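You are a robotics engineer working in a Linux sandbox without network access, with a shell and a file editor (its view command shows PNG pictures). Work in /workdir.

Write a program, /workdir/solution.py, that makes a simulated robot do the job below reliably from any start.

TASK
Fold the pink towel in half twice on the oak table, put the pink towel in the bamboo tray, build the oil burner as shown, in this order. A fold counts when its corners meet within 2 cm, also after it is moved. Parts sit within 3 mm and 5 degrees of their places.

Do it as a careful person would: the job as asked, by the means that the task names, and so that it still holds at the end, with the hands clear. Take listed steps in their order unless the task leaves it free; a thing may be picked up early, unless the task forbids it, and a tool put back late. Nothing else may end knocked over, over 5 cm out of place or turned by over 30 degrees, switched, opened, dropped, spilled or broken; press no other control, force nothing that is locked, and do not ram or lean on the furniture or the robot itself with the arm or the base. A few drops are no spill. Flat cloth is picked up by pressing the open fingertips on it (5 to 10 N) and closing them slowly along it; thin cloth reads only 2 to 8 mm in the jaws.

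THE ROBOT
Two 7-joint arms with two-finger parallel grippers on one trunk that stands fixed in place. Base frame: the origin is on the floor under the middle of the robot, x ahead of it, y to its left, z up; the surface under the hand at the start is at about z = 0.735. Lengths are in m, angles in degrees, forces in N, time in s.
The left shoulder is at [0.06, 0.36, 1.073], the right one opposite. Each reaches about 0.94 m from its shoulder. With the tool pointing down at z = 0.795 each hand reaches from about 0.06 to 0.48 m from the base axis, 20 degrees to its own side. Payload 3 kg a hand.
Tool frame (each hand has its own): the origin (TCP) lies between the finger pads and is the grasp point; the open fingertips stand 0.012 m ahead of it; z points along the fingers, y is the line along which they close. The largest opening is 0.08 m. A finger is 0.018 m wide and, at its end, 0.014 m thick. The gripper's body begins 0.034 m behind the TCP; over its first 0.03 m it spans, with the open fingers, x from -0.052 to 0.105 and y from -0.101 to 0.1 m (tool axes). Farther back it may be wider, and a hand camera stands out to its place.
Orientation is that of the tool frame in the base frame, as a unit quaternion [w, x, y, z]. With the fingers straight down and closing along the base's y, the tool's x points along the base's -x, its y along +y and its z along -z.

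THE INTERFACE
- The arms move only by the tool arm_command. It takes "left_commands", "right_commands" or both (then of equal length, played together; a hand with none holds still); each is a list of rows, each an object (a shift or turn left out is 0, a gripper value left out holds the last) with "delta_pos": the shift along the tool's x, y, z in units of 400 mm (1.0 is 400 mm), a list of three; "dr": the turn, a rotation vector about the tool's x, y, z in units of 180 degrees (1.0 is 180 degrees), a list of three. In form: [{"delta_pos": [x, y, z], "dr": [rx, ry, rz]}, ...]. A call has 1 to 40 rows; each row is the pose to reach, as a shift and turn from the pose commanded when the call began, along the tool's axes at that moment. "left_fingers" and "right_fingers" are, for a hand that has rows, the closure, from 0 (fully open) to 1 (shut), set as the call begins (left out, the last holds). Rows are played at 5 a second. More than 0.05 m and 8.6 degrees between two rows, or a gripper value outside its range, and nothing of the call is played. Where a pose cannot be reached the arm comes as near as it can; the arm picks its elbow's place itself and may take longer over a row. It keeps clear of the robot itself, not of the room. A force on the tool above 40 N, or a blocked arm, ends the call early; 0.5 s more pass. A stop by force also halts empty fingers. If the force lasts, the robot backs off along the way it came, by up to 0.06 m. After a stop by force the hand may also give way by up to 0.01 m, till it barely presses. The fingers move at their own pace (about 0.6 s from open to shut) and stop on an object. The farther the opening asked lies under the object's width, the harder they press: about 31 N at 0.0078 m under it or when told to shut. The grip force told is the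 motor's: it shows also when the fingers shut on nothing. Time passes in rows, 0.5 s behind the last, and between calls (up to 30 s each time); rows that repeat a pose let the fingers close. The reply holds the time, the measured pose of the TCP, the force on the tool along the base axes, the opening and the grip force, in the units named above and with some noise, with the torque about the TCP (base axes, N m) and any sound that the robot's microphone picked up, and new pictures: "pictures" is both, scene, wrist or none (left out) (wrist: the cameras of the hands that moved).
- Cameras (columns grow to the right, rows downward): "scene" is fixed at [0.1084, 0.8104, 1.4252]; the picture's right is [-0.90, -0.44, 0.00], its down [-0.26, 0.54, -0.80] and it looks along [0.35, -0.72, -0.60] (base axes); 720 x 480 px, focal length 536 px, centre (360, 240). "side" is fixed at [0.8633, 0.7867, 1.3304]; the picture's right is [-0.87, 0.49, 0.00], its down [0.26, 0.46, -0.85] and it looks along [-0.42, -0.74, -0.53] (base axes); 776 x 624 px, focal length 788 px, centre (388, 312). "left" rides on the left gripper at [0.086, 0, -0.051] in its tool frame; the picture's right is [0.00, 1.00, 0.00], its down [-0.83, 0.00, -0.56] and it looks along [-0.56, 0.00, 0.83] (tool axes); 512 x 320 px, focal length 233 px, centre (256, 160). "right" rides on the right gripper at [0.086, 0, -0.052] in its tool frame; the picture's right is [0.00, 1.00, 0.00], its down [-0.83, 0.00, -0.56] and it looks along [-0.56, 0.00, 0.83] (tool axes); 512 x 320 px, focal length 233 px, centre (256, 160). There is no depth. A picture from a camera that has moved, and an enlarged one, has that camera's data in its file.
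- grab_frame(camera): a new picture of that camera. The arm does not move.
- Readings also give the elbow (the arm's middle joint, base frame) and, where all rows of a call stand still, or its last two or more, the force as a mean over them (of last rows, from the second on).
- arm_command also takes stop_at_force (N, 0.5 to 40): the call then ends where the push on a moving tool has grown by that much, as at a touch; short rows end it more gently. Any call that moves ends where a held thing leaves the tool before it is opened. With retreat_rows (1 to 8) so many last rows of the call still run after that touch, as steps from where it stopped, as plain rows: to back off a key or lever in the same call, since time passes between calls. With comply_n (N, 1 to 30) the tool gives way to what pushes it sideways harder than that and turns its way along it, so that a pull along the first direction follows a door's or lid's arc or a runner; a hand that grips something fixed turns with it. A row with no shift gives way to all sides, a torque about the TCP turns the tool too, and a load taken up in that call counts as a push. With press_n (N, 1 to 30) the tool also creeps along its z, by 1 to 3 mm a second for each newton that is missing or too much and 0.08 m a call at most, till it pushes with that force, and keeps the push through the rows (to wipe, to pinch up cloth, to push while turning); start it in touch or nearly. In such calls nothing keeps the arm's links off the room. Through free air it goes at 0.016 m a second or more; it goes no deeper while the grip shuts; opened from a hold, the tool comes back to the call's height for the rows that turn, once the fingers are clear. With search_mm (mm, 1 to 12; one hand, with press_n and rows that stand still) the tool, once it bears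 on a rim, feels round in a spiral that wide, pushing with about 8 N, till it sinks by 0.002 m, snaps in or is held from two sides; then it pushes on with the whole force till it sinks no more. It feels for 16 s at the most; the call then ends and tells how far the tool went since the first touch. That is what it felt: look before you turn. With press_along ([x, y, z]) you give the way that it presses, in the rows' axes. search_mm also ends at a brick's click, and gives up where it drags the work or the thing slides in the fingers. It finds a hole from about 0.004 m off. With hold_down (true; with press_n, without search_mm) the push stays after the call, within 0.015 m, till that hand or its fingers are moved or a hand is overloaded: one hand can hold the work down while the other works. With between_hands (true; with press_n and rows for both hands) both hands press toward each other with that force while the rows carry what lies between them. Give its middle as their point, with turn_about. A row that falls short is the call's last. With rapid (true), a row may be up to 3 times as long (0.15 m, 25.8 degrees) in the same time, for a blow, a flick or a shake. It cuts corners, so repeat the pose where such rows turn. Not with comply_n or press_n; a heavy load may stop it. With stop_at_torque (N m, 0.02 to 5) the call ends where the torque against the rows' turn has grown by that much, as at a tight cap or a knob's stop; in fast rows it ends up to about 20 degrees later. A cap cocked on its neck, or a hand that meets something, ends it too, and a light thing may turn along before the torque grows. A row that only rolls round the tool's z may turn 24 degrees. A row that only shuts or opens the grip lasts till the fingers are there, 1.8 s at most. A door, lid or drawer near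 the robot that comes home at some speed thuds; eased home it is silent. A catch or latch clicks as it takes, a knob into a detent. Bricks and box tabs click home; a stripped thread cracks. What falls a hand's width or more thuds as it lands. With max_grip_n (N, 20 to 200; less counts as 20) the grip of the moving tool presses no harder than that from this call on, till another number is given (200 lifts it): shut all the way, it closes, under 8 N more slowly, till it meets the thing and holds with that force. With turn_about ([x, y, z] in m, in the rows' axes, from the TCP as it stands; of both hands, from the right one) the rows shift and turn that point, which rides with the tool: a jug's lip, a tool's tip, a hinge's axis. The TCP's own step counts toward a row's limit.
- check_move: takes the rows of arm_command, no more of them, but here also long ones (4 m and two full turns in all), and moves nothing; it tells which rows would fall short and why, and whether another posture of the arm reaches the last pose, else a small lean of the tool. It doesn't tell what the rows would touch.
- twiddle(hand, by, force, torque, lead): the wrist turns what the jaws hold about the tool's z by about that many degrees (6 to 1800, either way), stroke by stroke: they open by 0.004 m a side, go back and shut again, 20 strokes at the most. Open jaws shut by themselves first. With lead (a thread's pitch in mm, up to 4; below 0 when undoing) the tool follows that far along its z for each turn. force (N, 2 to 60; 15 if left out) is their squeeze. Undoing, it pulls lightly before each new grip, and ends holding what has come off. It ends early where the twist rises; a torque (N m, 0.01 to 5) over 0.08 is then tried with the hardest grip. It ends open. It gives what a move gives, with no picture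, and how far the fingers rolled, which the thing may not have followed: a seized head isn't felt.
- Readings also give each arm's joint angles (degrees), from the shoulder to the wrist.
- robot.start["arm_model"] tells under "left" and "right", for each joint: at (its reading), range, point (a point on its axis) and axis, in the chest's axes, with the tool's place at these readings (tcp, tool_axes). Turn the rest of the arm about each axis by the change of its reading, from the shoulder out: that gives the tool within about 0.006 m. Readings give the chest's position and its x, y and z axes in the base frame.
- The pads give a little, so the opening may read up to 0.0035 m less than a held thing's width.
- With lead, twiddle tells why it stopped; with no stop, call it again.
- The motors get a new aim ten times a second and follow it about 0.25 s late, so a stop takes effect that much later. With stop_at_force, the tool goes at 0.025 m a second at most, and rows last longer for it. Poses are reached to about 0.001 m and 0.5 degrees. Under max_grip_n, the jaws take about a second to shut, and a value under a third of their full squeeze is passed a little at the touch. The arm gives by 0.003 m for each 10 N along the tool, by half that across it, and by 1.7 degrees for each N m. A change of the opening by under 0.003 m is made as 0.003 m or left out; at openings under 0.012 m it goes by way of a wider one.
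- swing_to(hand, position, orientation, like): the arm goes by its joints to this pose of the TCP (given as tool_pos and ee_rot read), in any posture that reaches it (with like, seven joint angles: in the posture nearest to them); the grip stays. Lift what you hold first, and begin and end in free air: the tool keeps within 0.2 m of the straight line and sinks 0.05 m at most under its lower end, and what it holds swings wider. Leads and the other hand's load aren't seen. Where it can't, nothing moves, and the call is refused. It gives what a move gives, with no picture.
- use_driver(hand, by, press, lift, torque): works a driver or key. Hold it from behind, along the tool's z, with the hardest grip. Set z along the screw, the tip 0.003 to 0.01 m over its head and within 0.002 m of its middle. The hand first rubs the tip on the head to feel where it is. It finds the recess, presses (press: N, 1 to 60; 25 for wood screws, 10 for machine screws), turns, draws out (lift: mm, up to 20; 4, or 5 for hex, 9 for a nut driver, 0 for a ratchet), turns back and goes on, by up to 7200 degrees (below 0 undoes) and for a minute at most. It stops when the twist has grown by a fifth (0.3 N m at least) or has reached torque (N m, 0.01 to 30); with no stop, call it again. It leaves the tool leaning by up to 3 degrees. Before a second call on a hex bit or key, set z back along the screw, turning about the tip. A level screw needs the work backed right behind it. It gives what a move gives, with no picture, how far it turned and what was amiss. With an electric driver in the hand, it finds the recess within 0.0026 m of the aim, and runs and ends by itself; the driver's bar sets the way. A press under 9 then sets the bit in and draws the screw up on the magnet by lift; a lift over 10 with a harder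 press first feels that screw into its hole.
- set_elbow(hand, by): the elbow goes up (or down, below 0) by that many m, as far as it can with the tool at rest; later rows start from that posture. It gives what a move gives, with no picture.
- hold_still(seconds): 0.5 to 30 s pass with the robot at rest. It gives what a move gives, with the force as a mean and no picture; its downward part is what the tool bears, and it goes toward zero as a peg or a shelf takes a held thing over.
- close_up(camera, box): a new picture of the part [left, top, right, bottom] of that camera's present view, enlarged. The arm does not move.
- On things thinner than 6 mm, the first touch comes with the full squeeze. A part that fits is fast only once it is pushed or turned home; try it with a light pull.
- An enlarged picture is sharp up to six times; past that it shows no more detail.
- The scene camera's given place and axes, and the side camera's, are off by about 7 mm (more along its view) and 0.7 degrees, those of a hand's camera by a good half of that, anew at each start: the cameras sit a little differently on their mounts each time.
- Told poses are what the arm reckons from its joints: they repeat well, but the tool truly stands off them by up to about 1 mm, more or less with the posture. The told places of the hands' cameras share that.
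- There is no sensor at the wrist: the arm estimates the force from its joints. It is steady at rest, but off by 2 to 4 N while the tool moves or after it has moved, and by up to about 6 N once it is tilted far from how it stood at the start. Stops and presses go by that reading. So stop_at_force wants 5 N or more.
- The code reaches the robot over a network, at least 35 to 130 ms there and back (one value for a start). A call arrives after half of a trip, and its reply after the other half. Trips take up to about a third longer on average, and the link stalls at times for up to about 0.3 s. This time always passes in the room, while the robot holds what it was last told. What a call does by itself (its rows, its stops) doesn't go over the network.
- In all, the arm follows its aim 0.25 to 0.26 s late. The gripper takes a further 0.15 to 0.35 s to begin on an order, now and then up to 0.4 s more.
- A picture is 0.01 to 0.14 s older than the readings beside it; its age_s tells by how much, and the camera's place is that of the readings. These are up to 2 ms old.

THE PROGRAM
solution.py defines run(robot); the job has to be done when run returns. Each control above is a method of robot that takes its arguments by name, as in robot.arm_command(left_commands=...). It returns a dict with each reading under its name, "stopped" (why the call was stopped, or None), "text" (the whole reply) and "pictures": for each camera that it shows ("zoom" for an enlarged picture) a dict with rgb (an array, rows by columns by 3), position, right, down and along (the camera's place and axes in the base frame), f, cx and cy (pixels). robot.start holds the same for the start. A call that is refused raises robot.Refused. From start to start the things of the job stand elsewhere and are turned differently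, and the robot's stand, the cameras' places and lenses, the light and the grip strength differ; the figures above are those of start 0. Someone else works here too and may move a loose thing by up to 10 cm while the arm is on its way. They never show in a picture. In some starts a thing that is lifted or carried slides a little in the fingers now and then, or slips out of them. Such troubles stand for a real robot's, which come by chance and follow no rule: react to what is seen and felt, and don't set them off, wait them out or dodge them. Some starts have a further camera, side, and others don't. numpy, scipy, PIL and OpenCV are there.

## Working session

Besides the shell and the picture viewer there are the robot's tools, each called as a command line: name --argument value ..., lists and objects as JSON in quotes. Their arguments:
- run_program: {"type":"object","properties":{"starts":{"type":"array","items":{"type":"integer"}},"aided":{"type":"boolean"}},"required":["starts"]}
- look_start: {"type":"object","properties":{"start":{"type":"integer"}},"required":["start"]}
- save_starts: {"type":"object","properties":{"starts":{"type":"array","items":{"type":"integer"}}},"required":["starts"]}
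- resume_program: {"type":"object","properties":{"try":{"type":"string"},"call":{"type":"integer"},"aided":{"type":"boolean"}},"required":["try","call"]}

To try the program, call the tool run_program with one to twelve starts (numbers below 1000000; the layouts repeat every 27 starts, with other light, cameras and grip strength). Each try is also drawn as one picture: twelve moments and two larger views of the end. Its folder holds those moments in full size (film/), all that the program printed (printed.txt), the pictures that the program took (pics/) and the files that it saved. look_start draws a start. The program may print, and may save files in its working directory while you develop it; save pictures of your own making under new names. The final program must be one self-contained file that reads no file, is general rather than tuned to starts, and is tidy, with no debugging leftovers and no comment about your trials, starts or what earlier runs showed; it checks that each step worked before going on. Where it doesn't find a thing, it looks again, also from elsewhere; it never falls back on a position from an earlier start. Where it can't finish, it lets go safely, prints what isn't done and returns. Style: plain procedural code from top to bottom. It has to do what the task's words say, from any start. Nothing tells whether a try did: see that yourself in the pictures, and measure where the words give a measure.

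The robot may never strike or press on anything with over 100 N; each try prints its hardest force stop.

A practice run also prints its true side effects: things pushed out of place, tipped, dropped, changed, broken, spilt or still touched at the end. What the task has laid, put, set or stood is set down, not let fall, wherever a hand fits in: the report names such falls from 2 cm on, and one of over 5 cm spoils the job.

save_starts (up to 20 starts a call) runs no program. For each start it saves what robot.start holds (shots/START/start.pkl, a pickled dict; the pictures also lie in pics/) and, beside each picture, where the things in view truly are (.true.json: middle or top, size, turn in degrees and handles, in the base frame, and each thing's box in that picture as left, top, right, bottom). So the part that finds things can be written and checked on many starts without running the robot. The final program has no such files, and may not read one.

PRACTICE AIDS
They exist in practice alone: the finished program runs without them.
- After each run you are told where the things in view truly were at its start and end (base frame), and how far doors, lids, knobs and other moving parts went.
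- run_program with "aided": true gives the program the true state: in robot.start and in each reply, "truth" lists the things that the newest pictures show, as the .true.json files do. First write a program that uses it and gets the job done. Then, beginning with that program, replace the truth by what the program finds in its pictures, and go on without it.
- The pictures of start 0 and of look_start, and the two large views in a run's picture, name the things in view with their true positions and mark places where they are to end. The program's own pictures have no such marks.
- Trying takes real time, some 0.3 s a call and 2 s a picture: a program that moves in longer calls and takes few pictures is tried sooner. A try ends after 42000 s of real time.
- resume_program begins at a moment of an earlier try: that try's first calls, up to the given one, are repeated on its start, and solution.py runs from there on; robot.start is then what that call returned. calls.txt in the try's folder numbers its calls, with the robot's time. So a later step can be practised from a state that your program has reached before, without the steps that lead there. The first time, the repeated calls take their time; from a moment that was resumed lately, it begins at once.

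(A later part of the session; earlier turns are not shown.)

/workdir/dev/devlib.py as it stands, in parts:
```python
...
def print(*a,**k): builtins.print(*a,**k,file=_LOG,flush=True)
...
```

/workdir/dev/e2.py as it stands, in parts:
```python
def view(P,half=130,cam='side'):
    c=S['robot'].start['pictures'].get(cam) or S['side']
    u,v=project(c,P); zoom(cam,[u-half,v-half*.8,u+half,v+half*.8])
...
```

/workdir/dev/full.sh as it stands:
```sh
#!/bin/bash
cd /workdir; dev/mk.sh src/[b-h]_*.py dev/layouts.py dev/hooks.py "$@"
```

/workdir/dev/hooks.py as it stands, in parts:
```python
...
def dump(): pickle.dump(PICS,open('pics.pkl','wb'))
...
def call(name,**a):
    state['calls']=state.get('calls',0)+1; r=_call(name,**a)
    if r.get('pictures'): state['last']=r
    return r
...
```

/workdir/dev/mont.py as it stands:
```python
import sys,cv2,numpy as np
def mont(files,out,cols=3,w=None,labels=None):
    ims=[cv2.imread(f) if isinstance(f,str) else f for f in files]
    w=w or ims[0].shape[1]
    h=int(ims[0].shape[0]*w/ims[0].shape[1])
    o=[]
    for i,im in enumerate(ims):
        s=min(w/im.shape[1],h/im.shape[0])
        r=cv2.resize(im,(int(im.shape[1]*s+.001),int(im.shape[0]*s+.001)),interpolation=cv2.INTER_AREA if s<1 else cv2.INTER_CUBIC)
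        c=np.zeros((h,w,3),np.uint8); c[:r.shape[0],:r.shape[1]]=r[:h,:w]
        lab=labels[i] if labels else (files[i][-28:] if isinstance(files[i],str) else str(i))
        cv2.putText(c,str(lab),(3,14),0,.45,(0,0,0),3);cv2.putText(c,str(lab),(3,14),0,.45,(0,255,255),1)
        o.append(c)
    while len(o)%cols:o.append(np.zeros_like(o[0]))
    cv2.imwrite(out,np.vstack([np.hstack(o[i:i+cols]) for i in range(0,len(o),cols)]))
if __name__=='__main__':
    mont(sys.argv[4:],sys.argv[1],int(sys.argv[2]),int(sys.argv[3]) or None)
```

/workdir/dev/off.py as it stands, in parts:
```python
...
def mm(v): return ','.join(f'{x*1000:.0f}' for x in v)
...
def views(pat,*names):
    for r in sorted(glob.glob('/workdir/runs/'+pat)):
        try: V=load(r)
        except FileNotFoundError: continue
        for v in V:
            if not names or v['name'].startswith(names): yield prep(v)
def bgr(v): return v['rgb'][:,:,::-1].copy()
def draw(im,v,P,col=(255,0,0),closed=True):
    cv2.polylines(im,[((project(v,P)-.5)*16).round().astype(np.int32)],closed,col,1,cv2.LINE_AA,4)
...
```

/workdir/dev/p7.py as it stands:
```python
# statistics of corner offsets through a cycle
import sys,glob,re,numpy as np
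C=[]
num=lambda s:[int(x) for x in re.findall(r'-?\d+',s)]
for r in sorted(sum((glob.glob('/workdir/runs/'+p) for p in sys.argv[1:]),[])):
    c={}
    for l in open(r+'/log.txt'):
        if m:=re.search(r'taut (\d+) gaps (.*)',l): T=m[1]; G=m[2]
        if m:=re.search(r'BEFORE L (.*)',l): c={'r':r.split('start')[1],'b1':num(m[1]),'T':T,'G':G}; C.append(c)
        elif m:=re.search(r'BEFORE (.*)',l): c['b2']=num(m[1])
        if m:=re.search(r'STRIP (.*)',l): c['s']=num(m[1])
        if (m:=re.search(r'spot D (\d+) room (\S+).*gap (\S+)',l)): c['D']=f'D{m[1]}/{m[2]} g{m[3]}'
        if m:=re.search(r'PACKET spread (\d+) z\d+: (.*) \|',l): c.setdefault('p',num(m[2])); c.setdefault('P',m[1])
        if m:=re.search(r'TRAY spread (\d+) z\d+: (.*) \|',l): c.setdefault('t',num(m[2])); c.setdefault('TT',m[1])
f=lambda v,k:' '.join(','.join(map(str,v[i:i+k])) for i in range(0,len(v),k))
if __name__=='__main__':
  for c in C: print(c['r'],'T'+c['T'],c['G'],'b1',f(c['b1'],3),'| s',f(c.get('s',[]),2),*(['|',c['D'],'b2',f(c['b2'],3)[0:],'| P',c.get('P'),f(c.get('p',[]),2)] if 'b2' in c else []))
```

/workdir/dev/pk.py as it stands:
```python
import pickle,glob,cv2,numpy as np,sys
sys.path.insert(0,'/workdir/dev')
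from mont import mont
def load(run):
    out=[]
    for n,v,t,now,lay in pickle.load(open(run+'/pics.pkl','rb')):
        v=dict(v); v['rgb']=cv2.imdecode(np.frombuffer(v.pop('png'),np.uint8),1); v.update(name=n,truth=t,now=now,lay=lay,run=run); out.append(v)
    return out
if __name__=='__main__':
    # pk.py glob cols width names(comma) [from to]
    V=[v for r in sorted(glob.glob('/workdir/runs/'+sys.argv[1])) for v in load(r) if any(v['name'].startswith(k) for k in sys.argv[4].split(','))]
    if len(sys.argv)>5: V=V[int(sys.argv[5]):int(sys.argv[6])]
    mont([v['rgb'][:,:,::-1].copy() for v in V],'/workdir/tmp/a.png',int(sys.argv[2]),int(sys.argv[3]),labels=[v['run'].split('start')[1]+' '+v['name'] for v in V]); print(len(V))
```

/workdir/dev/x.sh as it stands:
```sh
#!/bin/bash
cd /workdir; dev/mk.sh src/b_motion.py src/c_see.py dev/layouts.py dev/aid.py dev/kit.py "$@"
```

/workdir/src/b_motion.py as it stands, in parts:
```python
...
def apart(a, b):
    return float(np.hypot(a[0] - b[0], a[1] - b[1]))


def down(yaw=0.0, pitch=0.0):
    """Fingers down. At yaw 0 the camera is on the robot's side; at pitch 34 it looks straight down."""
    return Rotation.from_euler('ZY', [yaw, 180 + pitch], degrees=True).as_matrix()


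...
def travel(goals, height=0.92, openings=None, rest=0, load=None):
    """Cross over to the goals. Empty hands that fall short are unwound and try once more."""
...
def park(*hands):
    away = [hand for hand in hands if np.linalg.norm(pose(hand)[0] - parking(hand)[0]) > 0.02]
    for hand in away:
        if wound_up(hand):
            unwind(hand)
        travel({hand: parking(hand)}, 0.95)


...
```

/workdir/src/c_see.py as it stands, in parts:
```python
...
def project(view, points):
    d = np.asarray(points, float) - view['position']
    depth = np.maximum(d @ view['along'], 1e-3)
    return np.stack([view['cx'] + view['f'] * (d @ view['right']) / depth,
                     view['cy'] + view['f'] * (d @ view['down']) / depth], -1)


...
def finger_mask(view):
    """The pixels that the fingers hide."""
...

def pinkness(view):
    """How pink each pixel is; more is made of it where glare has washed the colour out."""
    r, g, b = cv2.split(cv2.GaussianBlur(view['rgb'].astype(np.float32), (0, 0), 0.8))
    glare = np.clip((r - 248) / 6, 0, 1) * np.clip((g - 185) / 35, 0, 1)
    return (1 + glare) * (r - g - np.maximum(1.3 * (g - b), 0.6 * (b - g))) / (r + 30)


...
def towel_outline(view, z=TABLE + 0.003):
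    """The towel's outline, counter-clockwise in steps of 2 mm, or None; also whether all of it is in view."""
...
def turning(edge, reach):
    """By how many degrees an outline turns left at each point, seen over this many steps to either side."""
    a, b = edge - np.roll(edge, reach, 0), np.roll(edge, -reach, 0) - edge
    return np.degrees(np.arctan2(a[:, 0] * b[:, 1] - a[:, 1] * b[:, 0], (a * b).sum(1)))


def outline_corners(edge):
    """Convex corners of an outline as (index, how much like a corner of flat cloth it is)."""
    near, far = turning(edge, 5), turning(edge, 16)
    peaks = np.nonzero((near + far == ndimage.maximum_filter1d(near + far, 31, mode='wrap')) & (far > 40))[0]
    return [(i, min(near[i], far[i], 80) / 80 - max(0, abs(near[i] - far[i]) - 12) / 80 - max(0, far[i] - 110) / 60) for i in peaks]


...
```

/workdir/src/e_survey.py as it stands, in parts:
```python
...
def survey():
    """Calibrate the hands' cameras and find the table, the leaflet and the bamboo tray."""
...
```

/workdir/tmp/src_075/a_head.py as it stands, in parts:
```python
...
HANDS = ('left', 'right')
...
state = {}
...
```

View /workdir/tmp/a.png

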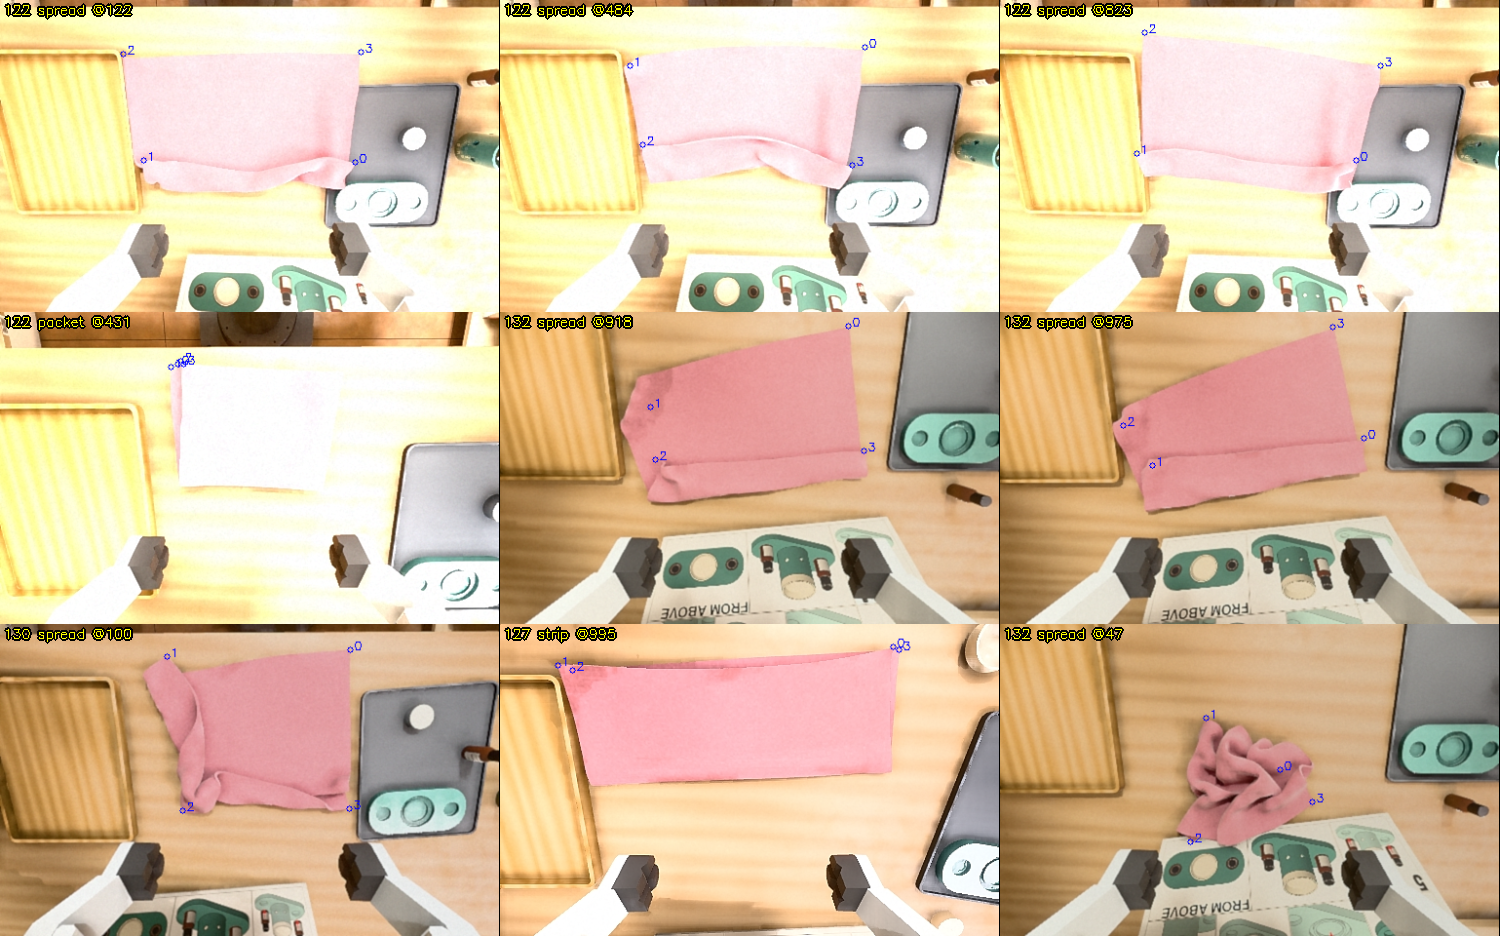

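```bash
cd /workdir && cat src/e_survey.py; sed -n '/^def make_room/,/^def build/p' src/f_parts.py | head -70; grep -n "^def " src/f_parts.py
```

```text
# ---------------------------------------------------------------- looking

def placed(hand, picture, tool):
    return dict(mounted(picture, tool, state[hand + ' mount']), gap=gap(hand))


def snap(hand, name=''):
    view = placed(hand, call('grab_frame', camera=hand)['pictures'][hand], pose(hand))
    keep(name, hand, view)  # DEV
    return view


def make_way(hand):
    if not gripping([hand]):
        park(hand)


def look_at(hand, target, distance, name='', yaws=(0, -30, 30, -60, 60, -90, 90), pitches=(21, 30, 10, 40, 0, -10, -20), opening=None):
    """Take a picture from above, with the target clear of the fingers."""
    make_way(OTHER[hand])
    points, stands = obstacles(), []
    for yaw in yaws:
        for pitch in pitches:
            R = down(yaw, pitch)
            p = target - R @ (distance * unit([-0.365, 0, 0.931]) + CAMERA)
            stands.append((strain(hand, p, R) + max(0, 0.02 - clearance(p, R, 0.08, points)), len(stands), p, R))
    travel({hand: min(stands)[2:]}, 0.9, opening and {hand: opening}, rest=1)
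    return snap(hand, name)


def survey():
    """Calibrate the hands' cameras and find the table, the leaflet and the bamboo tray."""
    shots = [(hand, state['now']['pictures'][hand], pose(hand)) for hand in HANDS]
    for enough, stands in ((0.6, ((0.62, 0.3, 30), (0.52, 0.25, 5), (0.42, 0.33, 30))),
                           (0.4, ((0.48, 0.42, 35), (0.55, 0.18, 20), (0.68, 0.22, 0)))):
        for x, y, pitch in stands:
            travel({hand: (np.array([x, y * SIDE[hand], 1.12]), down(0, pitch)) for hand in HANDS}, 1.05, rest=2)
            shots += [(hand, call('grab_frame', camera=hand)['pictures'][hand], pose(hand)) for hand in HANDS]
        for hand in HANDS:
            state[hand + ' mount'] = np.median([fit_mount(picture, gap(hand))[0] for by, picture, _ in shots if by == hand], 0)
        views = [placed(*shot) for shot in shots]
        for (hand, _, _), view in zip(shots, views): keep('survey', hand, view)  # DEV
        world.clear()
        edge, _, table = find_shape(views, (1, 0, 0), TABLE, table_edges)
        world.update(front=edge[0], middle=edge[1])
        foot, yaw, leaflet = find_shape(views, (-0.7, 0, 1), TABLE, leaflet_edge, np.arange(-24, 25, 1.5), 0.18)
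        world['leaflet'] = foot, yaw
        centre, yaw, bamboo = find_shape(views, (0.3, 0.4, 0.3), TABLE + 0.02, bamboo_edges, np.arange(-9, 10, 3))
        world['bamboo'] = centre, yaw
        note_survey(table, leaflet, bamboo)  # DEV
        if table > 0.4 and leaflet > enough and bamboo > 0.3:
            return
    raise Trouble('the table, the leaflet or the bamboo tray was not found')


def find_bamboo():
    """Look at the bamboo tray once more and note its place."""
    view = look_at('right', world['bamboo'][0], 0.36, 'bamboo', opening=0.08)
    centre, yaw, score = find_shape([view], (0.3, 0.4, 0.3), TABLE + 0.02, bamboo_edges, world['bamboo'][1] + np.arange(-9, 10, 3))
    note_bamboo(centre, yaw, score)  # DEV
    if score > 0.3:
        world['bamboo'] = centre, yaw


def level_at(p):
    """The height of what a loose part stands on."""
    return TABLE + 0.004 * (inside(p, *world['tray'], 0.27, 0.22) > 0)


def amber_map(views):
    """How much of a bottle's amber glass is seen above each place on the table."""
    maps = []
    for view in views:
        r, g, b = cv2.split(cv2.GaussianBlur(view['rgb'].astype(np.float32), (0, 0), 0.6))
        amber = np.clip(np.minimum(6 * (r - 1.45 * g), 12 * (g - 1.1 * b)) / (r + 20), 0, 1)
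        amber *= on_table(locate(view, pixel_grid(view), TABLE), -0.008) & ~ndimage.binary_dilation(towel_mask(view), iterations=4)
        amber[hidden_mask(view)] = np.nan
        maps += [ndimage.maximum_filter(ndimage.gaussian_filter(sample(amber, project(view, table_map(z))), 1.5, truncate=2), 5)
                 for z in (0.745, 0.758, 0.772)]
    return seen_mean(np.array(maps))


def likeliest_part(views, kind, taken):
    """The likeliest place of a kind of part, away from those taken, and its score."""
    shape, grid = PARTS[kind], table_map(TABLE)
    if kind == 'bottle':
        hints = amber_map(views)
    else:
        rim = circle(ORIGIN, shape['radius'])
        hints = match(from_above(views, shape['colour'], TABLE + 0.002 + shape['height']), lambda yaw: rim)[0]
    hints[~on_table(grid) | (inside(grid, *world['bamboo'], 0.284, 0.23) > -0.015)] = 0
    fits = [(grid[0, 0], 0)]
    for _ in range(5):
        cell = np.unravel_index(np.argmax(hints), hints.shape)
        guess = at(grid[cell], level_at(grid[cell]))
        fits += [(foot, score * np.sqrt(max(hints[cell], 0))) for foot, score in (fit_part(view, kind, guess, 0.012) for view in views)
                 if all(apart(foot, part['foot']) > PARTS[part['kind']]['radius'] + 0.01 for part in taken)]
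        hints[np.linalg.norm(grid - grid[cell], axis=2) < 0.03] = 0
    return max(fits, key=lambda fit: fit[1])


def move_base(centre, yaw):
    """Note a new place of the base; the parts that are built in go with it."""
    before, was = world.get('base', (centre, yaw))
    turn = (yaw - was + 90) % 180 - 90
    for part in world['parts']:
        if part['built']:
            part['foot'] = centre + Rotation.from_euler('z', turn, degrees=True).apply(part['foot'] - before)
    world['base'] = centre, was + turn


def find_parts():
    """Find the parts tray, the base and all the parts that are not yet built in."""
    built = [part for part in world.get('parts', []) if part['built']]
    missing = sorted(ORDER[len(built):], key=lambda kind: -PARTS[kind]['radius'])
    park('right')
    views = []
    for stands in (((0.2, 0.42), (0.32, 0.42), (0.32, 0.15), (0.2, 0.15)), ((0.1, 0.0), (0.38, 0.0), (0.38, 0.3), (0.1, 0.3))):
        world['parts'] = list(built)
        for depth, across in stands:
            p = np.array([np.clip(world['front'] + depth, 0.42, 0.66), world['middle'] + across, 1.04])
            travel({'left': (p, down(0, 30))}, 1.04, {'left': 0.08}, rest=2)
            views.append(snap('left', 'parts'))
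        *world['tray'], tray = find_shape(views, (-1, 0, 0.5), TABLE + 0.009, tray_edges, np.arange(-90, 90, 2))
        centre, yaw, base = find_shape(views, TEAL, TABLE + 0.018, lambda yaw: base_edges(ORIGIN, yaw), np.arange(-90, 90, 3))
        move_base(centre, yaw)
        scores = [tray, base]
        for kind in missing:
            foot, score = likeliest_part(views, kind, world['parts'])
            world['parts'].append(dict(kind=kind, foot=foot, built=False))
            scores.append(score)
        note_parts(scores)  # DEV
        if min(scores) > 0.3:
            return
    raise Trouble('not all parts of the oil burner were found')


def make_room():
    """Move the parts that stand where the towel and the hands that fold it have to go."""
    def limit(part):
        shape = PARTS[part['kind']]
        return fold_place()[1] + LONG / 2 + shape['radius'] + (0.145 if shape['height'] > 0.03 else 0.04)

    for _ in range(12):
        in_the_way = [part for part in world['parts'] if part['foot'][1] < limit(part)
                      and part['foot'][0] - PARTS[part['kind']]['radius'] < fold_place()[0] + 0.33]
        if not in_the_way:
            return
        part = max(in_the_way, key=lambda part: part['foot'][1])
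        set_aside(part, limit(part) + 0.01)
    raise Trouble('no room could be made for the towel')


# ---------------------------------------------------------------- building the burner

def seat_for(kind):
    """Where the foot of the next part of this kind belongs."""
    centre, yaw = world['base']
    if kind != 'bottle':
        return centre + UP * (0.0545 if kind == 'dish' else -0.006)
    taken = sum(part['built'] and part['kind'] == 'bottle' for part in world['parts'])
    return centre + (-0.06 if taken else 0.06) * heading(yaw) - UP * 0.006


def fit_base(view, part=None):
    """Refine the base's place from a picture, leaving out what the parts hide. True if it is seen there."""
    view = dict(view, **{'in the way': [(other['kind'], other['foot']) for other in world['parts'] if other['built'] or other is part]})
    centre, yaw, score = fit_shape(view, base_edges, world['base'][0], 0.012, world['base'][1] + np.arange(-6, 7, 3))
    note_base(centre, yaw, score)  # DEV
    if score > 0.5:
        move_base(centre, yaw)
    return score > 0.25


def inspect_base(hand, part=None):
    """Look at the base from its long side, searching for it if it has moved. Returns the picture."""
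    for _ in range(3):
        centre, yaw = world['base']
        yaws = sorted((yaw + 90 + turn for turn in (-360, -180, 0, 180)), key=lambda yaw: abs(yaw + 40 * SIDE[hand]))[:2]
        view = look_at(hand, centre, 0.2, 'base', [yaw + turn for turn in (0, 30, -30) for yaw in yaws], (0, -10, 45, -20))
        if fit_base(view, part):
            return view
        views = [view, look_at(hand, centre, 0.36, 'base')]
        move_base(*find_shape(views, TEAL, centre[2], lambda yaw: base_edges(ORIGIN, yaw), np.arange(-90, 90, 3))[:2])
    raise Trouble('the base of the oil burner was not found')


def find_seat(part, hand, R, goal):
    """With a part held over its seat, check the base's place once more and follow it. False if the part is lost."""
    kind = part['kind']
    part['foot'] = pose(hand)[0] - grip_point(kind, ORIGIN, R)
    if fit_base(snap(hand, 'over ' + kind), part):
        return True
    inspect_base(hand)
    return travel({hand: (grip_point(kind, goal(), R) + UP * 0.03, R)}, 0.85, rest=1, load=part) and holds(hand, kind)


def sits(view, part, seat):
    """Whether a part sank home and is seen in its place. All but the tealight have a seat that centres them."""
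    foot, score = fit_part(view, part['kind'], seat, 0.012)
    note_fit('seated', part['kind'], foot, score, seat)  # DEV
    return part.get('home') and score > 0.3 and apart(foot, seat) < (0.0025 if part['kind'] == 'tealight' else 0.006)


def build_in(kind):
3:def grip_point(kind, foot, R):
9:def jaws(kind, play_room):
13:def best_yaw(hand, kind, foot, pitch, opening, points):
25:def plan_carry(part, goal):
40:def holds(hand, kind):
44:def pick_up(part, hand, R):
66:def set_down(part, hand, R, foot, seated):
80:def carry(part, goal, seated=False):
99:def let_go(hand):
108:def free_spots(part, beyond):
122:def set_aside(part, beyond):
127:def make_room():
145:def seat_for(kind):
154:def fit_base(view, part=None):
164:def inspect_base(hand, part=None):
177:def find_seat(part, hand, R, goal):
187:def sits(view, part, seat):
194:def build_in(kind):
208:def build_burner():
```

```bash
cd /workdir && cat > dev/r4.py <<'E'
exec(open('/workdir/dev/off.py').read())
V=[v for v in views('080_start122') if v['hand']=='right' and v['name'] in('hover','strip','packet','top','half','tips','tip','spread','heap')]
def white(v): return (v['rgb'].min(2)>245).mean()
for n in('hover','strip','packet','top','half','tips','tip','spread'): print(n,[round(white(v),2) for v in V if v['name']==n])
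S=sorted(V,key=lambda v:-white(v)); seen={}; P=[]
for v in S:
    seen[v['name']]=seen.get(v['name'],0)+1
    if seen[v['name']]<=(3 if v['name']=='hover' else 1): P.append(v)
ims=[]
for v in P[:9]:
    im=bgr(v); e=towel_outline(v)[0]
    if e is not None: draw(im,v,e)
    ims.append(im)
mont(ims,'tmp/a.png',3,500,[f"{v['name']} @{v['lay']['call']}" for v in P[:9]])
v=[v for v in V if v['name']=='packet'][0]
print(v['rgb'][110,150:380:15].tolist())
E
python3 dev/r4.py
```

```text
hover [np.float64(0.02), np.float64(0.11), np.float64(0.16), np.float64(0.14), np.float64(0.33), np.float64(0.03), np.float64(0.12), np.float64(0.04), np.float64(0.19), np.float64(0.14), np.float64(0.12), np.float64(0.04), np.float64(0.04), np.float64(0.05), np.float64(0.09), np.float64(0.07), np.float64(0.03), np.float64(0.2), np.float64(0.09), np.float64(0.17), np.float64(0.1), np.float64(0.03), np.float64(0.08)]
strip [np.float64(0.08)]
packet [np.float64(0.27)]
top [np.float64(0.07)]
half [np.float64(0.08)]
tips [np.float64(0.05), np.float64(0.18)]
tip [np.float64(0.05), np.float64(0.05), np.float64(0.08), np.float64(0.05), np.float64(0.06), np.float64(0.06), np.float64(0.09), np.float64(0.07), np.float64(0.05), np.float64(0.05), np.float64(0.11), np.float64(0.05), np.float64(0.05), np.float64(0.05), np.float64(0.05), np.float64(0.08), np.float64(0.07), np.float64(0.08), np.float64(0.08)]
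spread [np.float64(0.1), np.float64(0.11), np.float64(0.11), np.float64(0.08), np.float64(0.09), np.float64(0.09), np.float64(0.09), np.float64(0.13), np.float64(0.13), np.float64(0.09), np.float64(0.23), np.float64(0.15), np.float64(0.12), np.float64(0.35), np.float64(0.13), np.float64(0.12)]
[[255, 255, 192], [253, 255, 197], [254, 224, 227], [255, 249, 254], [252, 254, 254], [255, 253, 253], [255, 253, 255], [255, 255, 255], [255, 254, 254], [254, 255, 254], [255, 255, 255], [253, 251, 254], [254, 251, 253], [253, 252, 225], [255, 255, 239], [254, 255, 235]]
```

View /workdir/tmp/a.png

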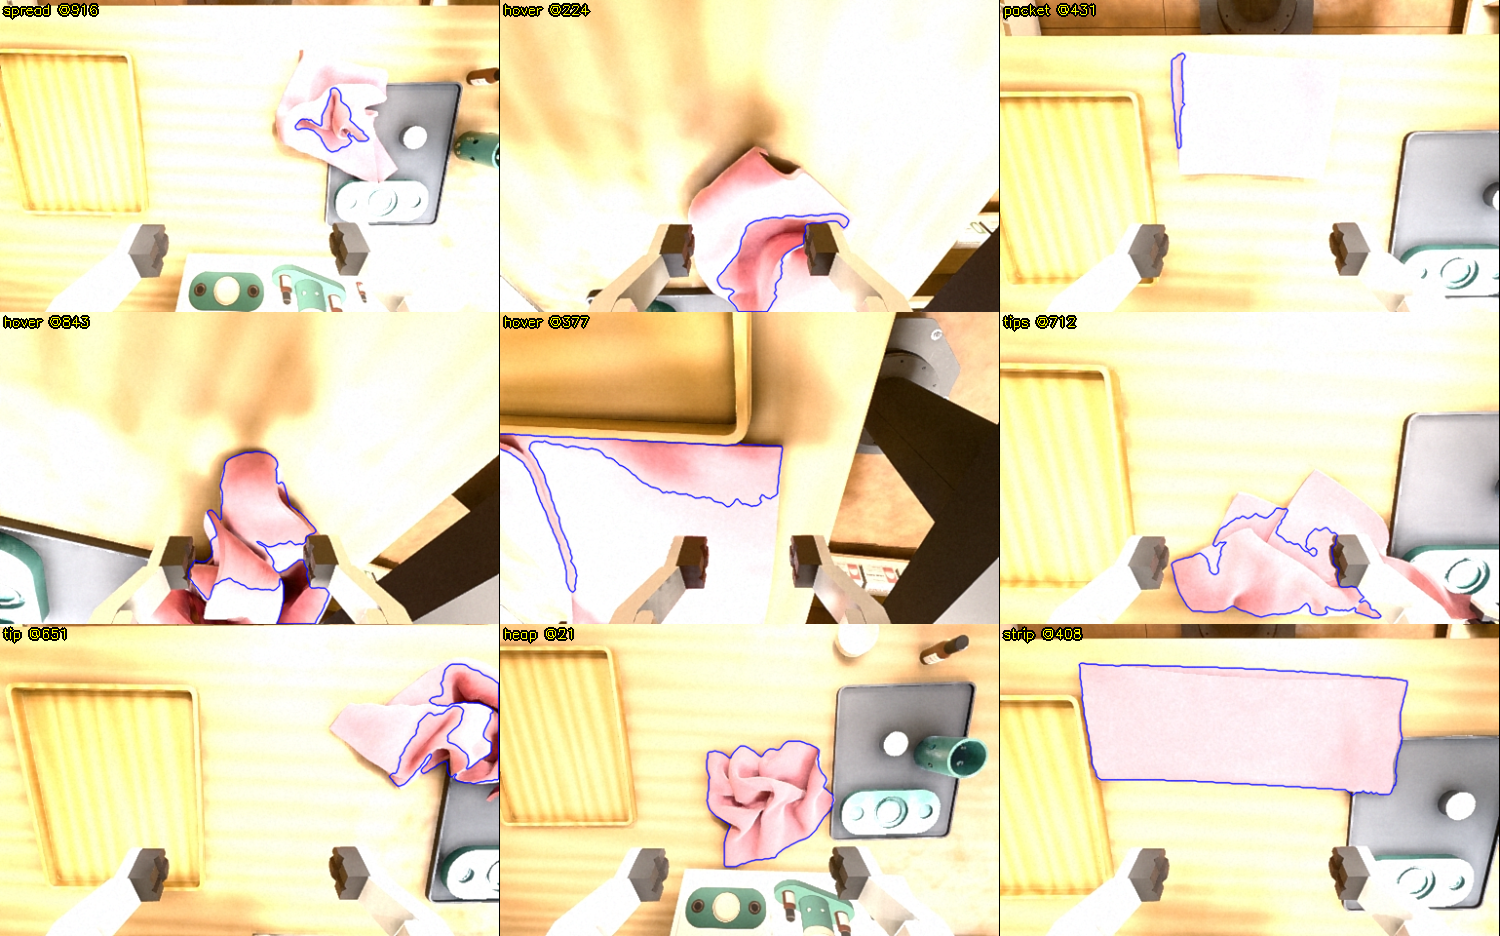

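```bash
cd /workdir && cat > dev/r5.py <<'E'
exec(open('/workdir/dev/off.py').read())
V=[v for v in views('080_start122') if v['hand']=='right']
o=[]
for v in V:
    if v['name'] in('spread','packet','strip','bamboo','heap'):
        q=project(v,np.array([.5,-.29,.74])).astype(int); 
        o.append(f"{v['name'][:3]}@{v['lay']['call']} p{mm(v['position'])} mean{v['rgb'].mean():.0f} bam{np.median(v['rgb'][max(0,q[1]-8):q[1]+8,max(0,q[0]-8):q[0]+8].reshape(-1,3),0).astype(int).tolist()} L{mm(v['now']['left_tool_pos'])}")
print('\n'.join(o))
for r in sorted(glob.glob('runs/080_*')+glob.glob('runs/076_*')):
    V=[v for v in load(r)]
    print(r[-3:],end=': ')
    for h in HANDS:
        w=[(v['rgb'][...,1]>250).mean() for v in V if v['hand']==h]
        print(h[0],f'{np.median(w):.2f}/{max(w):.2f}',end=' ')
    print(end='| ')
E
python3 dev/r5.py
```

```text
hea@21 p473,33,1126 mean210 bam[255, 252, 175] L520,460,1100
spr@69 p438,34,1145 mean214 bam[255, 254, 181] L520,459,1100
spr@122 p438,34,1144 mean218 bam[255, 254, 184] L521,461,1100
spr@154 p438,35,1145 mean217 bam[255, 255, 186] L521,460,1099
spr@173 p438,34,1145 mean210 bam[255, 252, 171] L520,460,1100
spr@239 p438,34,1145 mean214 bam[255, 254, 179] L520,460,1099
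spr@363 p438,33,1145 mean212 bam[255, 254, 177] L520,458,1100
str@408 p394,35,1045 mean219 bam[255, 255, 190] L521,461,1099
bam@429 p491,-287,1125 mean213 bam[255, 255, 207] L521,461,1099
pac@431 p368,-32,1044 mean220 bam[255, 255, 206] L521,461,1099
spr@433 p440,33,1145 mean211 bam[255, 254, 176] L521,461,1099
spr@484 p438,34,1144 mean221 bam[255, 255, 189] L521,460,1101
spr@600 p438,35,1143 mean218 bam[255, 255, 183] L521,460,1100
spr@619 p438,34,1144 mean212 bam[255, 253, 173] L520,460,1100
spr@638 p437,34,1144 mean224 bam[255, 255, 193] L520,460,1100
spr@660 p440,34,1144 mean217 bam[255, 255, 185] L520,460,1100
spr@823 p437,34,1144 mean220 bam[255, 255, 186] L518,461,1099
spr@916 p438,33,1143 mean228 bam[255, 255, 203] L520,458,1101
spr@943 p438,34,1144 mean216 bam[255, 255, 180] L520,460,1100
spr@1011 p438,34,1144 mean220 bam[255, 255, 182] L522,460,1099
t27: l 0.00/0.02 r 0.00/0.10 | t34: l 0.00/0.01 r 0.03/0.20 | t48: l 0.00/0.05 r 0.02/0.09 | t50: l 0.00/0.05 r 0.00/0.05 | t51: l 0.00/0.05 r 0.00/0.00 | t60: l 0.00/0.00 r 0.00/0.06 | t63: l 0.00/0.06 r 0.07/0.44 | t66: l 0.00/0.08 r 0.00/0.10 | t68: l 0.00/0.03 r 0.00/0.06 | t76: l 0.00/0.05 r 0.00/0.03 | t79: l 0.00/0.07 r 0.00/0.02 | t95: l 0.00/0.22 r 0.05/0.29 | 108: l 0.01/0.09 r 0.00/0.19 | 109: l 0.00/0.08 r 0.04/0.16 | 111: l 0.00/0.02 r 0.00/0.00 | 114: l 0.01/0.17 r 0.05/0.21 | 117: l 0.00/0.14 r 0.04/0.12 | 120: l 0.01/0.17 r 0.03/0.20 | 122: l 0.00/0.00 r 0.47/0.71 | 125: l 0.00/0.10 r 0.01/0.10 | 127: l 0.00/0.07 r 0.03/0.18 | 130: l 0.00/0.01 r 0.00/0.01 | 132: l 0.01/0.18 r 0.00/0.03 | 133: l 0.00/0.05 r 0.01/0.15 | 
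```

```bash
cd /workdir && grep -n "aside - 0.0" tmp/src_075/g_towel.py; cat > dev/r6.py <<'E'
import sys,numpy as np
pats=sys.argv[1:]
for pat in pats:
    sys.argv[1:]=[pat]; g={'__name__':'x'}; exec(open('/workdir/dev/p7.py').read(),g); C=g['C']
    print(pat)
    for k in('b1','s','b2','p','t'):
        A=np.array([c[k] for c in C if k in c])
        if len(A): print(' ',k,len(A),'med',np.median(A,0).round(0).tolist(),'mad',(1.48*np.median(abs(A-np.median(A,0)),0)).round(0).tolist())
E
python3 dev/r6.py '075*' '076*' '080*'; python3 dev/p7.py '080*' | cut -c1-200
```

```text
351:        middle = (left + right) / 2 + (aside - 0.011) * along + (short - 0.001) * back
075*
  b1 20 med [18.0, -14.0, 34.0, 18.0, -8.0, 31.0] mad [9.0, 6.0, 7.0, 7.0, 6.0, 12.0]
  s 18 med [-2.0, -14.0, 2.0, -6.0] mad [3.0, 4.0, 8.0, 4.0]
  b2 17 med [2.0, -4.0, 14.0, 9.0, 20.0, 54.0, 25.0, 58.0, 45.0, 63.0, 32.0] mad [4.0, 3.0, 7.0, 9.0, 19.0, 13.0, 12.0, 13.0, 12.0, 6.0, 4.0]
  p 17 med [1.0, -4.0, 6.0, -11.0, 6.0, 0.0] mad [6.0, 3.0, 7.0, 7.0, 6.0, 6.0]
  t 16 med [0.0, -6.0, -2.0, -10.0, -4.0, 4.0] mad [7.0, 5.0, 4.0, 8.0, 4.0, 12.0]
076*
  b1 25 med [21.0, -13.0, 27.0, 19.0, -8.0, 36.0] mad [6.0, 4.0, 9.0, 7.0, 4.0, 9.0]
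  s 23 med [1.0, -15.0, 0.0, -5.0] mad [6.0, 4.0, 7.0, 3.0]
  b2 17 med [3.0, -4.0, 13.0, 13.0, 33.0, 62.0, 19.0, 66.0, 46.0, 62.0, 39.0] mad [3.0, 3.0, 4.0, 7.0, 10.0, 7.0, 13.0, 9.0, 13.0, 7.0, 4.0]
  p 17 med [2.0, -4.0, 10.0, -6.0, 3.0, 2.0] mad [3.0, 3.0, 4.0, 7.0, 9.0, 9.0]
  t 9 med [-3.0, -5.0, -2.0, -9.0, -5.0, 5.0] mad [6.0, 9.0, 7.0, 4.0, 6.0, 3.0]
080*
  b1 17 med [23.0, -18.0, 28.0, 19.0, -10.0, 36.0] mad [3.0, 7.0, 10.0, 3.0, 3.0, 3.0]
  s 17 med [1.0, -15.0, 1.0, -6.0] mad [3.0, 3.0, 3.0, 3.0]
  b2 16 med [1.0, -6.0, 12.0, 13.0, 36.0, 62.0, 22.0, 69.0, 39.0, 60.0, 41.0] mad [2.0, 2.0, 2.0, 5.0, 9.0, 5.0, 9.0, 5.0, 11.0, 4.0, 3.0]
  p 16 med [1.0, -5.0, 9.0, -10.0, 5.0, -2.0] mad [1.0, 2.0, 4.0, 5.0, 1.0, 9.0]
  t 13 med [2.0, -8.0, -2.0, -13.0, -3.0, 1.0] mad [3.0, 3.0, 6.0, 4.0, 3.0, 6.0]
108 T346 2.6,2.6 b1 25,-18,27 24,-11,29 | s 5,-22 6,-8 | D61/14 g7.4 b2 8,-9,14 13,16,49 24,65,26 63,35 | P 14 6,-9 10,-10 5,-9
108 T359 2.6,3.7 b1 20,-16,37 25,0,24 | s -1,-14 7,-3 | D59/14 g7.4 b2 5,-5,14 6,39,64 19,69,33 61,41 | P 18 5,-5 7,-17 5,-6
108 T373 3.3,4.8 b1 28,-12,40 19,-14,32 | s 1,-12 5,-4 | D60/14 g9.6 b2 5,-4,20 10,38,58 9,55,46 61,41 | P 15 1,-4 12,-9 8,-1
108 T364 2.6,3.7 b1 24,-14,35 14,-7,39 | s 2,-7 -5,-3 | D61/14 g8.5 b2 -5,-1,12 20,36,67 29,82,47 60,48 | P 16 -5,-2 9,-4 -1,9
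109 T362 3.9,2.7 b1 23,-21,24 17,-10,36 | s 5,-15 1,-6 | D60/14 g7.2 b2 1,-6,12 19,19,59 17,71,32 64,43 | P 18 0,-5 16,-9 5,1
111 T377 2.5,3.2 b1 29,-4,25 19,-7,38 | s 14,-11 -1,-6 | D60/14 g7.6 b2 -1,-6,13 12,35,65 30,75,50 60,41 | P 18 0,-5 13,-13 1,1
114 T375 2.7,3.9 b1 24,-14,38 17,-14,37 | s 1,-12 -1,-7 | D60/14 g7.8 b2 -1,-7,11 10,18,59 22,71,34 64,38 | P 15 -1,-7 5,-14 3,-5
117 T363 4.4,3.2 b1 22,-20,23 18,-9,38 | s -5,-13 0,-7 | D55/14 g8.4 b2 0,-7,13 7,21,58 29,69,29 59,35 | P 17 0,-6 7,-15 6,-9
120 T370 4.4,4.2 b1 25,-25,28 17,-12,35 | s -3,-15 1,-6 | D44/10 g7.3 b2 0,-3,17 21,60,53 13,56,37 46,43 | P 13 0,-4 6,-5 6,8
120 T357 3.8,2.5 b1 25,-24,21 16,-4,36 | s 10,-15 1,-2 | D45/14 g7.3 b2 0,-1,11 19,41,64 7,51,52 48,43 | P 22 0,-1 21,-8 2,5
120 T369 4.6,2.5 b1 21,-13,36 25,-9,40 | s -1,-17 11,-8 | D49/14 g7.3 b2 10,-6,14 14,36,67 24,63,48 54,37 | P 16 9,-7 9,-13 5,-2
122 T367 3.4,3.6 b1 22,-15,42 19,-11,39 | s 2,-12 1,-9 | D50/14 g6.5 b2 1,-5,10 11,22,61 19,71,26 55,42 | P 18 1,-6 7,-12 4,6
125 T361 2.6,2.9 b1 13,-22,23 22,-10,38 | s 1,-17 1,-7 | D59/14 g8.3 b2 2,-8,15 22,40,66 35,69,42 66,35 | P 12 1,-9 8,-8 10,-7
127 T363 3.8,2.7 b1 22,-30,21 21,-10,37 | s 3,-19 3,-7 | D59/14 g8.0 b2 3,-5,10 13,29,59 22,72,36 62,40 | P 22 3,-5 13,-18 6,-10
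127 T370 4.2,3.4 b1 23,-10,35 20,-9,36 | s -1,-15 -2,-4
130 T358 4.1,2.8 b1 22,-24,21 18,-6,35 | s 4,-14 3,-2 | D45/14 g6.7 b2 2,-1,11 13,50,62 14,61,41 50,44 | P 18 1,-1 18,-3 6,12
133 T371 2.6,3.4 b1 25,-33,38 16,-17,24 | s -6,-18 1,-9 | D59/14 g12.2 b2 0,-8,8 17,40,67 24,66,47 63,39 | P 11 1,-9 7,-9 10,-3
```

```bash
cd /workdir && grep -B8 -A2 "^@995 STRIP" runs/080_start127/log.txt | cut -c1-160 | tail -7; cat > dev/r7.py <<'E'
exec(open('/workdir/dev/off.py').read())
import pickle
D=[]
for pat in('075*','076*','080*'):
    for v in views(pat,'tip','spread'):
        if '122' in v['run'] and v['hand']=='right': continue
        t=[x for x in v['truth'] or [] if x['name']=='pink towel']; e=towel_outline(v)[0]
        if not t or e is None: continue
        C=np.array(t[0]['own_corners']); hid=ndimage.binary_dilation(finger_mask(v),iterations=6); hid[:4]=hid[-4:]=True; hid[:,:4]=hid[:,-4:]=True
        for i,s in outline_corners(e):
            u=np.clip(project(v,e[i]).astype(int),0,(511,319))
            if hid[u[1],u[0]]: continue
            d=sorted(apart(e[i],c) for c in C)
            D.append((v['name'],v['run'][-12:],v['lay']['call'],s,*(turning(e,k)[i] for k in(2,5,16,25)),d[0],d[1]))
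pickle.dump(D,open('tmp/corn.pkl','wb'))
E
python3 dev/r7.py; cat > dev/r8.py <<'E'
import pickle,numpy as np
D=pickle.load(open('/workdir/tmp/corn.pkl','rb'))
for n in('tip','tips','spread'):
    A=np.array([d[3:] for d in D if d[0]==n]); tr=A[:,5]<.011
    print(n,len(A),tr.sum())
    for lo,hi in((-9,.4),(.4,.6),(.6,.7),(.7,.8),(.8,.9),(.9,.97),(.97,2)):
        m=(A[:,0]>=lo)&(A[:,0]<hi); print(f'  {lo}: {tr[m].sum()}/{m.sum()}',end='')
    print()
    for k,nm in((1,'t2'),(2,'t5'),(3,'t16'),(4,'t25')):
        print('  ',nm,'true',np.percentile(A[tr,k],[3,10,50,90,97]).round(),'false',np.percentile(A[~tr,k],[3,10,50,90,97]).round())
E
python3 dev/r8.py
```

```text
  r shift 0,2 (0.7) @973 edge gap 3.4 z 754
  @977 taut 370 gaps 4.2,3.4
  half ['-13,193 err -6,-0', '-9,-200 err -4,0']
@985 BEFORE L 23,-10,35 R 20,-9,36
@995 STRIP L -1,-15 R -2,-4
  box 416,154 fill 0.95
@997 t=2118.1 spread: open 0.52 -2,179 -32,-203 -30,-199 -1,194
tip 640 247
  -9: 8/143  0.4: 20/149  0.6: 22/71  0.7: 67/104  0.8: 73/103  0.9: 42/52  0.97: 15/18
   t2 true [29. 35. 47. 59. 65.] false [ 9. 14. 28. 49. 60.]
   t5 true [54. 61. 69. 78. 93.] false [20. 27. 47. 69. 78.]
   t16 true [ 50.  69.  83.  91. 111.] false [41. 43. 61. 84. 91.]
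   t25 true [ 43.  61.  87. 104. 116.] false [32. 43. 63. 89. 99.]
tips 526 369
  -9: 7/51  0.4: 14/70  0.6: 18/40  0.7: 66/82  0.8: 147/158  0.9: 98/103  0.97: 19/22
   t2 true [33. 39. 49. 58. 62.] false [11. 17. 32. 61. 82.]
   t5 true [57. 63. 70. 77. 83.] false [ 21.  29.  49.  86. 117.]
   t16 true [ 68.  77.  83.  88. 105.] false [ 43.  45.  60. 104. 129.]
   t25 true [ 51.  79.  85.  91. 120.] false [ 28.  40.  58. 109. 139.]
spread 1464 600
  -9: 56/340  0.4: 60/312  0.6: 78/195  0.7: 116/214  0.8: 153/218  0.9: 75/103  0.97: 62/82
   t2 true [23. 28. 44. 57. 66.] false [10. 15. 31. 48. 56.]
   t5 true [48. 55. 68. 79. 87.] false [20. 29. 53. 73. 82.]
   t16 true [ 55.  71.  83.  92. 114.] false [ 42.  47.  74.  91. 102.]
   t25 true [ 48.  71.  85.  94. 122.] false [ 30.  40.  79.  96. 104.]
```

```bash
cd /workdir && rm -rf tmp/src_080 && cp -r src tmp/src_080 && python3 - <<'E'
import re
p='src/c_see.py'; s=open(p).read()
s=s.replace('''def pinkness(view):
    """How pink each pixel is; more is made of it where glare has washed the colour out."""
    r, g, b = cv2.split(cv2.GaussianBlur(view['rgb'].astype(np.float32), (0, 0), 0.8))
    glare = np.clip((r - 248) / 6, 0, 1) * np.clip((g - 185) / 35, 0, 1)
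    return (1 + glare) * (r - g - np.maximum(1.3 * (g - b), 0.6 * (b - g))) / (r + 30)
''','''def washed_out(picture):
    return (picture['rgb'][..., 1] > 250).mean() > 0.2


def pinkness(view):
    """How pink each pixel is; more is made of it where glare has washed the colour out."""
    r, g, b = cv2.split(cv2.GaussianBlur(view['rgb'].astype(np.float32), (0, 0), 0.8))
    glare = np.clip((r - 248) / 6, 0, 1) * np.clip((g - 185) / 35, 0, 1)
    pink = (1 + glare) * (r - g - np.maximum(1.3 * (g - b), 0.6 * (b - g))) / (r + 30)
    return np.maximum(pink, np.minimum(7 * glare * (pink - 0.005), 0.2 * np.sign(pink))) if washed_out(view) else pink
''')
open(p,'w').write(s)
E
sed -i 's/^for n in(.hover.*$//; s/^print(v\[.rgb.*$//' dev/r4.py; python3 dev/r4.py
```

```text
(no output)
```

View /workdir/tmp/a.png

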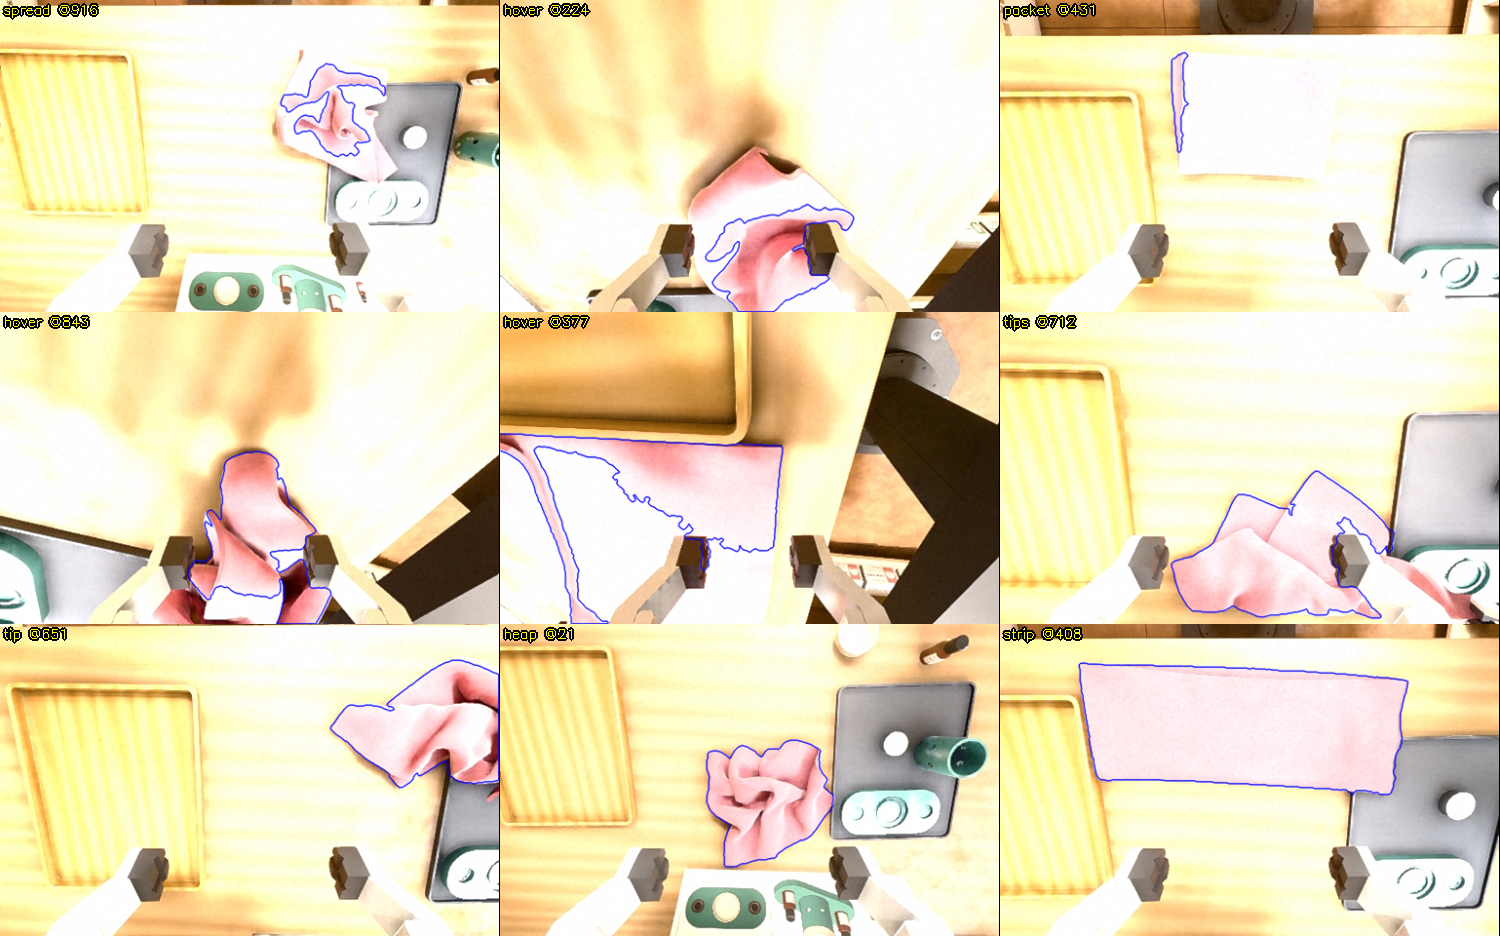

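```bash
cd /workdir && cat dev/mk.sh; cat > dev/s1.py <<'E'
def _run(robot):
    state.update(robot=robot, now=robot.start); survey(); park('left')
    def st(p): return f"{p['rgb'].mean():.0f}/{(p['rgb'][...,1]>250).mean():.2f}"
    for tag,p,R in(('high',(0.45,0.0,1.0),down(0,21)),('hover',(0.53,-0.02,0.81),down(30))):
        travel({'right':(np.array(p),R)},0.9,rest=1)
        print(tag,[st(call('grab_frame',camera='right')['pictures']['right']) for _ in range(8)])
        call('hold_still',seconds=5)
        print(' later',[st(call('grab_frame',camera='right')['pictures']['right']) for _ in range(3)])
        for box in([0,0,512,320],[64,40,448,280],[128,0,384,160]):
            o=[]
            for k in range(2):
                z=call('close_up',camera='right',box=box)['pictures']['zoom']; o.append(st(z))
            f=call('grab_frame',camera='right')['pictures']['right']
            print(' ',box,z['rgb'].shape,z['f'],z['cx'],z['cy'],o,'same part',st({'rgb':f['rgb'][box[1]:box[3],box[0]:box[2]]}))
E
dev/full.sh dev/s1.py
```

```text
#!/bin/bash
cd /workdir; cat src/a_head.py dev/devlib.py "$@" > solution.py; python3 -c "import ast;ast.parse(open('/workdir/solution.py').read())"
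```

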